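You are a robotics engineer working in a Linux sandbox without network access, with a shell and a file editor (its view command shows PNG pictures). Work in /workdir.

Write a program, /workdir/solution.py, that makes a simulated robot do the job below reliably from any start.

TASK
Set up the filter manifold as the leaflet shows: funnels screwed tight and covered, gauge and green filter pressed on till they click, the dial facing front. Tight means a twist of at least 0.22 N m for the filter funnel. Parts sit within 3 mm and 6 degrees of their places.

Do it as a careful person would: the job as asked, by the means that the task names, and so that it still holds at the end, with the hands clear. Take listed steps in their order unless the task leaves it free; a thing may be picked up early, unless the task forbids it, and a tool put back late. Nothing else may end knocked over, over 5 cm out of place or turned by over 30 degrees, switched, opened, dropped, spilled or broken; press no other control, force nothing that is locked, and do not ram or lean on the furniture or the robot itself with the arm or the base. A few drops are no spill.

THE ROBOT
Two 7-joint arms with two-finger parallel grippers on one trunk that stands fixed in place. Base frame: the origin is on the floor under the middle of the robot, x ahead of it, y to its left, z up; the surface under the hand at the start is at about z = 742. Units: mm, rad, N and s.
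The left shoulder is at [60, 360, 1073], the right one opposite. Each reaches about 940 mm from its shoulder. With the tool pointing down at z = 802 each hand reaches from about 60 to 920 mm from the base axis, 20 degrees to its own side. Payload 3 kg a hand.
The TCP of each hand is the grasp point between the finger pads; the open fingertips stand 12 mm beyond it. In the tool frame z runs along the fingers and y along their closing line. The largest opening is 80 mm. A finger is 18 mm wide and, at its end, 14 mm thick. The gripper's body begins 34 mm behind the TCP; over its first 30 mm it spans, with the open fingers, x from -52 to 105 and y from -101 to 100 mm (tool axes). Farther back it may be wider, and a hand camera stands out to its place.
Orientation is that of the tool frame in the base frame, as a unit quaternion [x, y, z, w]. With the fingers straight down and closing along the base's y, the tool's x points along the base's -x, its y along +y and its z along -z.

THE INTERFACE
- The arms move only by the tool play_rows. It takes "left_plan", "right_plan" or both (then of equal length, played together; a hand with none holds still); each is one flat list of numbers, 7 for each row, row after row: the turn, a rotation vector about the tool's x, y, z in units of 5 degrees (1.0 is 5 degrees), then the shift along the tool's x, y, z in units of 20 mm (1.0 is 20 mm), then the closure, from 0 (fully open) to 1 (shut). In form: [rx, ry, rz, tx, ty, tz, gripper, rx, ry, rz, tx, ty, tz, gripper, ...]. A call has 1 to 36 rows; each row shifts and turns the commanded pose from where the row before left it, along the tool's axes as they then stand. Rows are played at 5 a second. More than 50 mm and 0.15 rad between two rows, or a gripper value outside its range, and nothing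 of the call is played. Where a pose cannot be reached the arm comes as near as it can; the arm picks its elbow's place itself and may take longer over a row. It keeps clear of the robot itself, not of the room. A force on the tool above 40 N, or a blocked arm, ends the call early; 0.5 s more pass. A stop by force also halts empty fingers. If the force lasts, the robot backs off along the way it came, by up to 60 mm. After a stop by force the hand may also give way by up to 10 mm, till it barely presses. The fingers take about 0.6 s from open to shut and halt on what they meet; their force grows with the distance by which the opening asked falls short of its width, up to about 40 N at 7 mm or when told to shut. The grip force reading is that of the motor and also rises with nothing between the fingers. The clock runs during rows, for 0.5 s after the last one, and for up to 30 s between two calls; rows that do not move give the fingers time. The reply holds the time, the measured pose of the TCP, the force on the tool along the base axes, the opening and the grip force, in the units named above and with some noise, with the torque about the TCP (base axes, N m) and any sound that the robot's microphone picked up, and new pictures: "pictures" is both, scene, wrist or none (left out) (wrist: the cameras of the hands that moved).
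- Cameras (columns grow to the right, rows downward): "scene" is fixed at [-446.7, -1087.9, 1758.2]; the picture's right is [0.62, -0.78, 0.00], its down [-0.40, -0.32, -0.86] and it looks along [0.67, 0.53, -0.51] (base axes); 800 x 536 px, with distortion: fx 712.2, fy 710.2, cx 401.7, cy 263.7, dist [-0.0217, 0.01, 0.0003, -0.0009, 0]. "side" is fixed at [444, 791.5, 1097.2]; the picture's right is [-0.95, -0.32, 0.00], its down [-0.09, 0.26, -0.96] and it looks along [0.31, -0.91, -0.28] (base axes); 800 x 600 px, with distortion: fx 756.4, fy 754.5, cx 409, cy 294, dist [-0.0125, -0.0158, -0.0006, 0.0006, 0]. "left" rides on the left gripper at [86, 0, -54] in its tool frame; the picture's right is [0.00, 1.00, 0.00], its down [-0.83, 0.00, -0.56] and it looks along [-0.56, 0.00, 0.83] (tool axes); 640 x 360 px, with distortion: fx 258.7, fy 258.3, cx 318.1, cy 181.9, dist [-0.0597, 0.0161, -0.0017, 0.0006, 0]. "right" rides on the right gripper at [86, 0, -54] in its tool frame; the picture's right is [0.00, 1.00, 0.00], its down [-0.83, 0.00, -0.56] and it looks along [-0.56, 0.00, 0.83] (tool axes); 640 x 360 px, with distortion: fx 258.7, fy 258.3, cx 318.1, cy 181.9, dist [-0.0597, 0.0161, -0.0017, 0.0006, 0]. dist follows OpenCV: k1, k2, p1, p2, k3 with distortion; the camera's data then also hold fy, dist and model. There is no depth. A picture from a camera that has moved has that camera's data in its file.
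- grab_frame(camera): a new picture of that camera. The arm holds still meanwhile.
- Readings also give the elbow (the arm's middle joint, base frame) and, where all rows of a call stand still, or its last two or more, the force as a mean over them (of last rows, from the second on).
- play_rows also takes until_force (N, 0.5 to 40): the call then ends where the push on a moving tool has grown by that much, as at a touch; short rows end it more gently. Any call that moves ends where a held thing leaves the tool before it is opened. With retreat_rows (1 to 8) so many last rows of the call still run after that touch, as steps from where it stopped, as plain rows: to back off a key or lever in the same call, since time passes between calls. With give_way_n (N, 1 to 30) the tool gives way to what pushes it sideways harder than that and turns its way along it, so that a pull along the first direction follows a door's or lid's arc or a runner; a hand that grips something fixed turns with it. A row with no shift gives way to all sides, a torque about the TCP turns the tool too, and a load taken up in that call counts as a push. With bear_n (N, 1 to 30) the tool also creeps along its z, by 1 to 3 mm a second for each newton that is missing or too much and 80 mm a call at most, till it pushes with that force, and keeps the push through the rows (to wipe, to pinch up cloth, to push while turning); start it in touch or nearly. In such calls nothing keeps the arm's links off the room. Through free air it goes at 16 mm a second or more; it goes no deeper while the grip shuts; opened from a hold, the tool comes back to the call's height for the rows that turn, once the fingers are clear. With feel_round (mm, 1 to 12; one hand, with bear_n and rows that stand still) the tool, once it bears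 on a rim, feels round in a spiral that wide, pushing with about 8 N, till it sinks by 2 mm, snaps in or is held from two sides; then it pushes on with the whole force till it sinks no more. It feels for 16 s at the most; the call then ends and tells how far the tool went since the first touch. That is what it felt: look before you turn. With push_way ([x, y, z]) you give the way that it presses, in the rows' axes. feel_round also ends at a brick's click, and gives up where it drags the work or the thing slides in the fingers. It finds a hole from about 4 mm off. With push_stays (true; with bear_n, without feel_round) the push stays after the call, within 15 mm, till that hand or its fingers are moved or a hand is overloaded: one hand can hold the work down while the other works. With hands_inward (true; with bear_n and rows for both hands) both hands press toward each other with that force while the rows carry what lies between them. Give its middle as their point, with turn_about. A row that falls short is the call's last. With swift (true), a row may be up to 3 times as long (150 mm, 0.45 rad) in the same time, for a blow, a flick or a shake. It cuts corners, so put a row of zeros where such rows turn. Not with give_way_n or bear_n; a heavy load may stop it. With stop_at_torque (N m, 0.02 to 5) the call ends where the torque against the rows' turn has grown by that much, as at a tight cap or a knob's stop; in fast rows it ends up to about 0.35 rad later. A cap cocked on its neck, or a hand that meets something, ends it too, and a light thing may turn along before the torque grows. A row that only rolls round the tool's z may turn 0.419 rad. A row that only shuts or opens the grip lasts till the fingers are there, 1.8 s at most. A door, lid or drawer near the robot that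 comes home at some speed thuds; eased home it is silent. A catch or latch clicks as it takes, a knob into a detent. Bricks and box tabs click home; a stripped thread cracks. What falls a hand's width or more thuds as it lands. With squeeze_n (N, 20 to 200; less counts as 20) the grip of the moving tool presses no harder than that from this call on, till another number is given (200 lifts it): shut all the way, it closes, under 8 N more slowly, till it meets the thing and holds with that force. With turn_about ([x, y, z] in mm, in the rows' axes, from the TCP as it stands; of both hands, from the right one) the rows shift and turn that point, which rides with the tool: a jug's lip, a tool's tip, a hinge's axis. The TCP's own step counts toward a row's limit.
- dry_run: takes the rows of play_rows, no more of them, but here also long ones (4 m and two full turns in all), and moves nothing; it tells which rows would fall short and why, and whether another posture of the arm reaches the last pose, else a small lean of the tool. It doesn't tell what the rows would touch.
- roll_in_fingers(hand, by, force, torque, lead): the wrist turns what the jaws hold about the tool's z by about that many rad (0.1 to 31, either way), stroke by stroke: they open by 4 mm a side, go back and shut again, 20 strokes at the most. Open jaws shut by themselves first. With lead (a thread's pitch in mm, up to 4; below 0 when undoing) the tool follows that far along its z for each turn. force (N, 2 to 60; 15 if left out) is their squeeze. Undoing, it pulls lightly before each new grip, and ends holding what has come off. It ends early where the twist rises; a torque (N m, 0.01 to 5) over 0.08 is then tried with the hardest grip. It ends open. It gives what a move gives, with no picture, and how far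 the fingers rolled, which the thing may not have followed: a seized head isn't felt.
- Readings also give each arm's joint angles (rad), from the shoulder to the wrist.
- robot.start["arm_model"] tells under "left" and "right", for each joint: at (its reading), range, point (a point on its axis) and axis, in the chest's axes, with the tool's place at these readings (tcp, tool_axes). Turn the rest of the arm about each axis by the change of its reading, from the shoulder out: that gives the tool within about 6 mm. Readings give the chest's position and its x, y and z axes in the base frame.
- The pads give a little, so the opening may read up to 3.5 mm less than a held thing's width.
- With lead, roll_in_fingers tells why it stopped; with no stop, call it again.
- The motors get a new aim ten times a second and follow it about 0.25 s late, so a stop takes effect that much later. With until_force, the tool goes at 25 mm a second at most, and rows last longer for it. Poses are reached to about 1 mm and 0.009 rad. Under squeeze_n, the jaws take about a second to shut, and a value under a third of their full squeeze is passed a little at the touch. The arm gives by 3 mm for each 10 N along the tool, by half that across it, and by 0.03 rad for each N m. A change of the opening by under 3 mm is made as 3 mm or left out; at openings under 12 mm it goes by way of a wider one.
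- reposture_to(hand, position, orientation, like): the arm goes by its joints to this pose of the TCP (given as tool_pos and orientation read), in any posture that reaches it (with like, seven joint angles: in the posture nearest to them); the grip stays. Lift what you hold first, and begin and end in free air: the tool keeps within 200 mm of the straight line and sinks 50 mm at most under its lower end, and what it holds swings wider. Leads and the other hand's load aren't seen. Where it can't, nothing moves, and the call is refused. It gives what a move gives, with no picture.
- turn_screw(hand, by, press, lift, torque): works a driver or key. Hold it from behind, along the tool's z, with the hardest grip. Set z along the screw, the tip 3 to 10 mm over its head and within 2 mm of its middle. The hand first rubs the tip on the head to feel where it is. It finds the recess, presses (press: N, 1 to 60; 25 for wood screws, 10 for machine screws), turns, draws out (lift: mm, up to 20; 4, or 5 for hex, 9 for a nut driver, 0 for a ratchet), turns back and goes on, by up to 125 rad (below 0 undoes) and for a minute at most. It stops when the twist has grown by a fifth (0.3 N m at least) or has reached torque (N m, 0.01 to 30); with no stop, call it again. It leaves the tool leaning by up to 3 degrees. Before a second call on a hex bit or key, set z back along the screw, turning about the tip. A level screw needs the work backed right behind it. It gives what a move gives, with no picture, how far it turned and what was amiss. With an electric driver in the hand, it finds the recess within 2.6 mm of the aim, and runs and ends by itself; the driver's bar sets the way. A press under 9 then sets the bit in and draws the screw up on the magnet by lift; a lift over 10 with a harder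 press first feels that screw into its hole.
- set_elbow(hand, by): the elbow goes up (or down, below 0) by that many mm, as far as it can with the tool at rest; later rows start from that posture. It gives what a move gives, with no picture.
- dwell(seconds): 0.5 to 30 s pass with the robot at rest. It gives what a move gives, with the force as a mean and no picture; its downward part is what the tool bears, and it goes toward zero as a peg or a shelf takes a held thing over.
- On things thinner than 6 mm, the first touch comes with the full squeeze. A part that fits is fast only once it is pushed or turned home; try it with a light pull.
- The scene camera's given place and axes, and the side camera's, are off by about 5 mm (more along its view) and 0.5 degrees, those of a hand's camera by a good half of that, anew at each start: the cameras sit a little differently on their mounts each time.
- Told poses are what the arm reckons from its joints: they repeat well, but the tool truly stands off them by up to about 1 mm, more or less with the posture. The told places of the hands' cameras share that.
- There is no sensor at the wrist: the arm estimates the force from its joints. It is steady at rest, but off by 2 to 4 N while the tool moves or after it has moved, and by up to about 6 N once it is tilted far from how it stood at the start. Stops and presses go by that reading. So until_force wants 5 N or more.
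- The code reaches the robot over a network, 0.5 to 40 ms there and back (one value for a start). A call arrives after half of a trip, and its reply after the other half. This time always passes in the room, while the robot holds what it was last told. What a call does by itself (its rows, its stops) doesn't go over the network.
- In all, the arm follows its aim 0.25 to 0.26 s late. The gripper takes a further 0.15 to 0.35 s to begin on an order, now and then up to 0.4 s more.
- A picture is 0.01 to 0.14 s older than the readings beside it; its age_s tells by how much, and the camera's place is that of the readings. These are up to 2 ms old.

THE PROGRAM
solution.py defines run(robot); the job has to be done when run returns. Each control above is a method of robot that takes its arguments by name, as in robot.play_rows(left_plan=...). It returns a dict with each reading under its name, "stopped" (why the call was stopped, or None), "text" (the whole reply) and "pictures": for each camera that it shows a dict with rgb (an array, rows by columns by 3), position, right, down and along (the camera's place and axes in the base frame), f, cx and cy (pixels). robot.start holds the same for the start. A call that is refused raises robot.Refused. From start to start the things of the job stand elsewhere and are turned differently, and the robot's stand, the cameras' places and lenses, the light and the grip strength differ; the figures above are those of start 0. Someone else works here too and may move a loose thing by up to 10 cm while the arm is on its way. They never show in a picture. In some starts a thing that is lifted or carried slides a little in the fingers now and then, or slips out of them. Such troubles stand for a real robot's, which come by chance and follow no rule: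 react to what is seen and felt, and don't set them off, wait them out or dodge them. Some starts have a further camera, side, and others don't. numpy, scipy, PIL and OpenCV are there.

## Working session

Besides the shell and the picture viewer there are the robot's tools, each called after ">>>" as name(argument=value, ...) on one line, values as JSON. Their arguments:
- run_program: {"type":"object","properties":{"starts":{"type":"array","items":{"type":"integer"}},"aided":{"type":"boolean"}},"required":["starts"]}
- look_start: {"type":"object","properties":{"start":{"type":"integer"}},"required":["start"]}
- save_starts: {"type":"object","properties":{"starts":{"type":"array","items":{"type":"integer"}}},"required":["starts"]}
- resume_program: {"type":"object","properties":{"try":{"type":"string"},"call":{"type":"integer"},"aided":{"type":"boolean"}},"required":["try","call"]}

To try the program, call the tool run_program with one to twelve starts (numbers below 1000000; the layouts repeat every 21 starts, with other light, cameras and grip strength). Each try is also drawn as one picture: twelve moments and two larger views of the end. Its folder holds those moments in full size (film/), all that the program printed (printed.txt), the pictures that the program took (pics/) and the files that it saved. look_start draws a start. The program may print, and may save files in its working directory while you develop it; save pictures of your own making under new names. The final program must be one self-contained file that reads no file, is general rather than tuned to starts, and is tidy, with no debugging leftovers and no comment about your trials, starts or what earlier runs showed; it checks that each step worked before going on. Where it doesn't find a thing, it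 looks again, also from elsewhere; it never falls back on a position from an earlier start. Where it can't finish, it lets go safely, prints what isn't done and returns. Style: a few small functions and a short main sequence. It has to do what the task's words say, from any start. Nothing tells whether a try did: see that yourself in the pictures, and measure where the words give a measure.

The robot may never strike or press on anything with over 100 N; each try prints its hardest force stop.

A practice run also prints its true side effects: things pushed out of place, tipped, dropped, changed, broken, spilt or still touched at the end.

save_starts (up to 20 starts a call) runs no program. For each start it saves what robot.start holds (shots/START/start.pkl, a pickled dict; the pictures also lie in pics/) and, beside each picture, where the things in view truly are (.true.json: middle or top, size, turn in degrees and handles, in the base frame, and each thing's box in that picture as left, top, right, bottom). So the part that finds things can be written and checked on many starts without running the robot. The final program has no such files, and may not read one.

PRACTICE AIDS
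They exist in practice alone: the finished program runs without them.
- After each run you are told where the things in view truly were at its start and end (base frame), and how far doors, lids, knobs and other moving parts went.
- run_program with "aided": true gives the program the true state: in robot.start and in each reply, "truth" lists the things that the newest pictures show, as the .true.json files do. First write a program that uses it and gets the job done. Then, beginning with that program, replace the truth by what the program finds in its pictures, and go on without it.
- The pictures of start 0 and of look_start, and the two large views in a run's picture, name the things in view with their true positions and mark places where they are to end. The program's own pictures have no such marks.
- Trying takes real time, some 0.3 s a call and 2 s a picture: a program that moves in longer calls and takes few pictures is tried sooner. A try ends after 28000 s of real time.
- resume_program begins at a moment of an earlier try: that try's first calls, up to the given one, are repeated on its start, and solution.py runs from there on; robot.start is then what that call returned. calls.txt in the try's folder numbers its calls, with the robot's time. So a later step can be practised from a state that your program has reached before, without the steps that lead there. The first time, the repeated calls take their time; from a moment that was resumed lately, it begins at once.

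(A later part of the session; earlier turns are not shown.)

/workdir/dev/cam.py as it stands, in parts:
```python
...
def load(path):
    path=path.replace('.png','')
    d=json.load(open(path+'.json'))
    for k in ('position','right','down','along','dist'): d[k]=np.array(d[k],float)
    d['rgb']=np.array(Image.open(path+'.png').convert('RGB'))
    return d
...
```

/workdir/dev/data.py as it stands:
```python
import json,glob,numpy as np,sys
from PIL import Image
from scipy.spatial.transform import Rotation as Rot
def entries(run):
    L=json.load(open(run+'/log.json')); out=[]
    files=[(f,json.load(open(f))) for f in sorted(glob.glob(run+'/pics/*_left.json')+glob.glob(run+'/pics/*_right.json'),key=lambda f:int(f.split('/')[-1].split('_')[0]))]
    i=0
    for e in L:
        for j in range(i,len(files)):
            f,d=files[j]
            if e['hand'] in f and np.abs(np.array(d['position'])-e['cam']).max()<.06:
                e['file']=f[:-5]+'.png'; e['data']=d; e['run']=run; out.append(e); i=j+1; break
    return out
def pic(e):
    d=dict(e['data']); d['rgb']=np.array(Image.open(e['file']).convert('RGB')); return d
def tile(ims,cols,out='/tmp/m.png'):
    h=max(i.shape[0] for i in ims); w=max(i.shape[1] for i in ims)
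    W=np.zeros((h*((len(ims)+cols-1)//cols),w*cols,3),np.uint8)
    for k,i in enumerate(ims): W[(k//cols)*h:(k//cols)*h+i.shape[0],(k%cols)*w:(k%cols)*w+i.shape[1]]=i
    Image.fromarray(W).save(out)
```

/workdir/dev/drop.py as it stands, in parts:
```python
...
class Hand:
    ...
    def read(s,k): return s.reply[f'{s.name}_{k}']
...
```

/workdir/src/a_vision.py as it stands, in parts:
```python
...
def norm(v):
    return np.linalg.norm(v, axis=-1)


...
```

```bash
cd /workdir && sed -n '1,40p' runs/013_start2/printed.txt | cut -c1-330; head -5 runs/013_start2/calls.txt | cut -c1-300
```

```text
1 park r t 1.8 [ 519.9 -430.9 1041.6] d [-0.1 -0.9 -0.4] [-0.   0.1  0.1] F [-1.7, 1.9, -0.2] T [-0.15, -0.13, 0.03] o 80.0 0.1 
2 survey l t 3.4 [ 680.1  230.  1022.3] d [ 0.1 -0.   0.3] [ 0.  -0.1  0.1] F [-0.9, 3.2, -1.5] T [-0.12, 0.02, -0.01] o 80.0 0.2 
3 park l t 5.5 [ 519.3  430.  1042.2] d [-0.7  0.   0.2] [-0.2 -0.2 -0. ] F [-2.9, 0.5, -3.2] T [0.13, -0.18, -0.11] o 80.0 0.0 
4 survey r t 7.1 [ 680.2 -429.9 1020.4] d [ 0.2  0.1 -1.6] [ 0.1  0.1 -0. ] F [-1.6, 0.0, -1.5] T [-0.03, -0.19, 0.01] o 80.0 0.1 
5 survey r t 9.4 [ 679.5 -109.8 1021.8] d [-0.5  0.2 -0.2] [ 0.  -0.1  0. ] F [-2.4, 0.4, 0.3] T [0.03, -0.38, -0.03] o 80.0 0.0 
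## found 11 [ 811. -205.  742.] -6.0
## plan gauge right 10.6 20 [  0.5  -5.   35.7 633.6] [  8.2  -6.    5.8 682.5]
6 over gauge r t 13.0 [678.9  83.4 877.2] d [-0.1 -0.6 -0.6] [ 0.1 -0.1  0.3] F [-2.3, 1.0, -0.7] T [0.01, -0.36, -0.03] o 68.0 0.1 
7 near gauge r t 14.5 [678.9  83.4 815. ] d [-0.1 -0.6 -0.8] [ 0.  -0.1  0.2] F [-2.6, -0.8, -1.0] T [0.05, -0.24, 0.08] o 68.0 0.1 
8 at gauge r t 15.9 [678.9  84.  791.3] d [-0.2 -0.6 -0.4] [ 0.  -0.1  0.2] F [-1.2, -0.1, 0.2] T [-0.09, -0.25, 0.02] o 68.0 0.0 
9 grip gauge r t 17.8 [678.9  83.9 791.3] d [-0.2 -0.7 -0.4] [ 0.  -0.1  0.2] F [-1.11, -0.02, 0.2] T [-0.1, -0.24, 0.0] o 43.1 29.4 
## inhand gauge [ 3.8  0.1 10.6] 0 -95.0
10 lift gauge r t 19.1 [679.   84.1 813.2] d [-0.1 -0.5 -0.5] [0.  0.1 0.2] F [-0.2, 0.3, -2.3] T [0.04, -0.08, 0.03] o 43.1 29.7 
11 above gauge r t 22.1 [826.2 -54.2 891.8] d [-0.7 -0.4 -0.2] [ 0.   0.  -0.1] F [-3.59, 0.4, -1.53] T [-0.11, -0.51, -0.04] o 43.1 29.9 
## inhand gauge [ 4.1 -0.8 11.1] 0 -96.0
12 hover gauge r t 23.6 [827.  -52.8 869. ] d [-0.8 -0.1 -0.5] [ 0.   0.  -0.1] F [-1.6, -2.0, -3.2] T [0.29, -0.27, 0.2] o 43.1 30.2 
## inhand gauge [ 4.1 -0.2 11.3] 0 -96.0
13 hover gauge r t 24.8 [827.7 -53.9 861.1] d [ 0.  -0.4 -0.6] [ 0.   0.  -0.1] F [-0.9, -0.3, -2.2] T [-0.04, -0.08, 0.01] o 43.1 30.0 
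## inhand gauge [ 3.8 -0.1 11.5] 0 -96.0
14 touch gauge r t 28.6 [826.5 -53.1 844.7] d [-0.1  0.2  4.9] [ 0.   0.2 -0. ] F [-0.8, 1.3, -1.1] T [-0.19, -0.1, 0.03] o 43.1 29.8 ["stopped in row 16 (right hand): the force on the tool changed by as much as was asked; the commanded pose now lies on the row's line, as far along as "]
## inhand gauge [ 3.5  0.2 11.2] 0 -96.0
## touch gauge [0.1 0.8 1.2]
15 press r t 29.9 [826.8 -53.  844.6] d [0.3 0.1 2.9] [-0.  -0.2 -0. ] F [-1.89, 0.83, 2.94] T [-0.21, -0.04, 0.03] o 43.1 30.3 
16 press r t 31.5 [826.9 -52.9 844.5] d [0.6 0.3 5.8] [-0.  -0.4 -0. ] F [-1.72, -0.2, 6.85] T [-0.25, -0.06, 0.03] o 43.1 29.2 
17 press r t 33.0 [827.  -53.  844.5] d [0.9 0.5 8.8] [ 0.1 -0.5  0. ] F [-1.86, 0.64, 9.57] T [-0.26, -0.06, 0.03] o 43.1 30.0 
18 press r t 34.6 [827.5 -53.  844.2] d [ 1.6  0.7 11.5] [ 0.1 -0.7  0. ] F [-2.75, 0.16, 13.67] T [-0.3, -0.07, 0.02] o 43.1 30.0 
19 press r t 36.1 [827.4 -53.4 843.1] d [ 1.9  0.5 13.4] [ 0.3 -1.  -0.1] F [-3.51, -0.65, 16.95] T [-0.11, -0.12, -0.02] o 43.1 29.5 ['heard: snap']
## snap [-4.2, -0.7, 17.2]
20  r t 37.5 [826.4 -53.2 843. ] d [0.9 0.7 0.9] [ 0.5 -0.4  0.1] F [3.8, 4.1, 0.1] T [0.01, -0.18, -0.06] o 43.1 29.3 
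21 open gauge r t 39.2 [826.4 -53.2 842.9] d [0.9 0.7 0.8] [ 0.5 -0.4  0.1] F [-1.04, 2.58, -0.67] T [-0.21, -0.1, -0.13] o 56.2 0.1 
22 done gauge r t 40.8 [825.  -53.3 918.9] d [-0.5  0.6 -0.2] [ 0.1 -0.3  0.1] F [-1.9, 0.5, -1.9] T [-0.07, -0.45, -0.01] o 56.2 0.0 
## placed gauge [0.1 0.8 0.2] 0 0.0
23 park r t 44.7 [ 518.1 -429.6 1040.3] d [-1.9  0.4 -1.7] [-0.  -0.5 -0.1] F [-2.7, 0.2, 0.6] T [0.05, -0.25, -0.13] o 56.2 0.1 
## plan filter left 2.0 15 [  0.  -10.   11.2 675.8] [  0.  -20.   24.6 626.2]
24 over filter l t 50.2 [809.3  72.6 859.8] d [ 0.3 -0.4  0.8] [ 0.1  0.  -0.1] F [-0.2, 0.0, -2.5] T [0.08, 0.19, -0.17] o 74.0 0.1 
25 near filter l t 51.7 [809.4  71.8 798.2] d [ 0.4 -1.2  1.2] [ 0.  -0.1 -0.1] F [-1.6, 0.6, -0.7] T [-0.1, 0.08, -0.12] o 74.0 0.0 
26 at filter l t 53.1 [809.6  73.5 772. ] d [ 1.  -0.7  1.2] [ 0.  -0.1 -0.1] F [-1.7, 0.5, -1.1] T [-0.12, -0.01, -0.12] o 74.0 0.0 
27 grip filter l t 55.0 [809.5  73.5 772.5] d [ 0.9 -0.7  1.7] [ 0.  -0.2 -0.2] F [-1.1, 0.38, -0.04] T [-0.02, 0.09, -0.15] o 48.5 29.9 
## inhand filter [ 1.  -0.6  2.3] 1 -95.0
28 lift filter l t 56.3 [808.5  73.7 793.7] d [-0.1 -0.5  0.9] [-0.1 -0.1 -0.1] F [-0.6, -0.1, -1.5] T [0.13, 0.22, -0.21] o 48.5 30.1 
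1 1.8 s play_rows
2 3.4 s play_rows
3 5.5 s play_rows
4 7.1 s play_rows
5 9.4 s play_rows
```

```bash
cd /workdir && python3 - <<'E'
import re,glob,numpy as np
for f in sorted(glob.glob('runs/01[1-4]*/printed.txt')):
    prev=None;last=''
    for l in open(f):
        if ' grip ' in l and not l.startswith('##'): prev=None
        m=re.match(r'## inhand (\w+) \[(.*)\] (\S+) (\S+)',l)
        if m:
            v=np.array(m[2].split(),float);t=float(m[3])
            if prev is not None and (np.linalg.norm(v-prev[0])>1.7 or abs(t-prev[1])>2): print(f[5:16],m[1],prev,v,t,last[:60])
            prev=(v,t)
        else: last=l
E
grep -n -B6 -A3 "TROUBLE grip" runs/013_start0/printed.txt | cut -c1-250; grep -n -B8 "TROUBLE toppled" runs/013_start0/printed.txt | cut -c1-200; grep -c . runs/014*/printed.txt; grep -H -E "TROUBLE|MOVED|LATE|left the tool" runs/014*/printed.txt | cut -c1-200
```

```text
013_start4/ filter (array([-0.4, -0.9,  1. ]), 0.0) [ 1.3 -0.9  0.8] 0.0 40 above filter r t 81.2 [ 820.4 -222.6  861. ] d [-1.3  1.4
77-49 park l t 100.7 [ 519.2  430.3 1041.1] d [-0.8  0.3 -0.9] [-0.  -0.1  0. ] F [1.8, -1.3, 1.2] T [0.16, 0.15, 0.06] o 51.5 0.0 
78-## plan support right 12.4 20 [  0.   10.   16.4 500.8] [  8.3  25.    5.3 676.7]
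79-50 over support r t 105.7 [638.  -97.9 834.3] d [2.  0.1 1.3] [ 0.   0.  -0.3] F [0.1, -1.3, 1.9] T [0.21, 0.06, 0.1] o 64.0 0.1 
80-51 near support r t 106.8 [638.2 -98.6 795. ] d [ 2.2 -0.6  1. ] [ 0.   0.  -0.3] F [0.3, 0.6, 1.0] T [0.04, 0.04, 0.05] o 64.0 0.1 
81-52 at support r t 108.2 [637.9 -96.8 784.5] d [ 4.1  0.6 16.5] [-1.2 -1.3 -0.8] F [-4.4, -2.9, 30.2] T [-1.0, -0.13, 0.07] o 64.4 1.0 
82-53 grip support r t 109.9 [636.2 -97.8 768.8] d [ 2.4 -0.4  0.8] [-0.1 -0.3 -0.1] F [-1.63, -0.45, 15.11] T [0.0, -0.09, -0.07] o 0.0 30.7 
83:## TROUBLE grip
84-54 park r t 113.8 [ 520.1 -430.8 1042.6] d [ 0.1 -0.8  0.6] [ 0.  -0.3 -0. ] F [0.3, 1.5, -0.2] T [-0.07, 0.0, 0.03] o 0.0 30.6 
85-## plan support left 0.0 10 [  0.   -5.   39.6 589.9] [  0.  -20.   34.6 625.7]
86-55 over support l t 118.4 [755.2 261.5 837.7] d [ 0.2  0.5 -0.3] [-0.  -0.2 -0.1] F [0.2, 0.1, -1.1] T [0.03, -0.06, 0.23] o 63.4 0.0 
48-## inhand filter [ 0.9 -0.7  1.6] 0 -101.0
49-## touch filter [0. 0. 0.]
50-33 open filter l t 62.2 [636.8 -97.5 767.6] d [ 0.   0.  -0.1] [0. 0. 0.] F [0.61, -0.76, -0.21] T [0.09, 0.01, 0.2] o 62.0 0.1 
51-34 done filter l t 63.8 [636.2 -97.7 844.4] d [-0.6 -0.2 -0.3] [0. 0. 0.] F [1.9, -0.3, 0.2] T [0.11, 0.05, 0.03] o 62.0 0.0 
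52-## placed filter [0. 0. 0.] 0 -8.0
53-35 park l t 67.5 [ 518.9  429.9 1041. ] d [-1.1 -0.1 -1. ] [-0.2  0.  -0.2] F [1.9, -0.9, -0.2] T [0.03, 0.13, 0.15] o 62.0 0.0 
54-## plan filter right 0.6 10 [  0.   10.   33.6 524.3] [  0.5  30.    8.4 640.4]
55-36 over filter r t 72.3 [637.9 -98.2 855.9] d [ 1.9 -0.2  0.9] [ 0.1 -0.2 -0.1] F [-0.3, -0.1, 0.2] T [0.2, 0.04, 0.08] o 73.9 0.1 
56:## TROUBLE toppled {'name': 'pump guard filter', 'centre': [661.0, -143.0, 764.0], 'size': [50.0, 50.0, 48.0], 'yaw': -115.0, 'tilt': 56, 'foot_top_z': [723.0, 806.0]}
runs/014_start1/printed.txt:205
runs/014_start10/printed.txt:213
runs/014_start12/printed.txt:205
runs/014_start3/printed.txt:106
runs/014_start5/printed.txt:205
runs/014_start7/printed.txt:206
runs/014_start10/printed.txt:## LATE MOVE
runs/014_start10/printed.txt:## MOVED funnel [-84. -10.   0.] {'name': 'filter funnel', 'centre': [625.0, -418.0, 778.0], 'size': [58.0, 58.0, 80.0], 'yaw': -94.0, 'tilt': 0, 'foot_top_z': [738.0, 818
runs/014_start3/printed.txt:## TROUBLE not found
runs/014_start3/printed.txt:## TROUBLE not found
runs/014_start3/printed.txt:## TROUBLE not found
runs/014_start3/printed.txt:## TROUBLE not found
runs/014_start3/printed.txt:## TROUBLE not found
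runs/014_start3/printed.txt:## TROUBLE not found
runs/014_start3/printed.txt:## TROUBLE not found
runs/014_start3/printed.txt:## TROUBLE not found
runs/014_start7/printed.txt:49  l t 96.5 [649.8 214.3 828.9] d [ 10.4 260.7  -0.7] [ 0.1 -0.  13. ] F [-0.3, 1.5, 0.5] T [-0.07, 0.18, -0.09] o 0.0 30.5 ['stopped in row 4 (left hand): the held thing 
```

```bash
cd /workdir && python3 - <<'E'
import json,glob,numpy as np
for s in range(0,21,2):
    T={}
    for f in glob.glob(f'shots/{s}/pics/*.true.json'):
        d=json.load(open(f)); d=d if isinstance(d,list) else d.get('things',d)
        for t in d: T[(t['name'],tuple(t.get('centre',t.get('top'))))]=t
    M=[t for t in T.values() if t['name']=='filter manifold'][0]; c=np.array(M['centre']); z=M['foot_top_z'][0]
    print(s,M['centre'],M['yaw']+90)
    for t in T.values():
        if any(w in t['name'] for w in('shirt','leaflet','tray','card','stand')) and 'centre' in t and abs(t['centre'][0]-750)<400 and abs(t['centre'][2]-800)<150: print('    ',t['name'],(np.array(t['centre'])-c)[:2],t['size'],t['yaw']+90,t.get('tilt'),np.array(t['foot_top_z'])-z)
    if s==0: print(sorted({t['name'] for t in T.values()}))
E
```

```text
Traceback (most recent call last):
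  File "<stdin>", line 7, in <module>
IndexError: list index out of range
```

```bash
cd /workdir && cat > /tmp/a.py <<'E'
exec(open('/workdir/dev/vis.py').read())
E=[e for e in entries('/workdir/runs/015_start3') if e['tag']=='survey']
E.sort(key=lambda e:-e['pos'][1])
tile([pic(e)['rgb'][::-1,::-1] for e in E[:1]+E[2:]],3)
E
python3 /tmp/a.py
```

```text
(no output)
```

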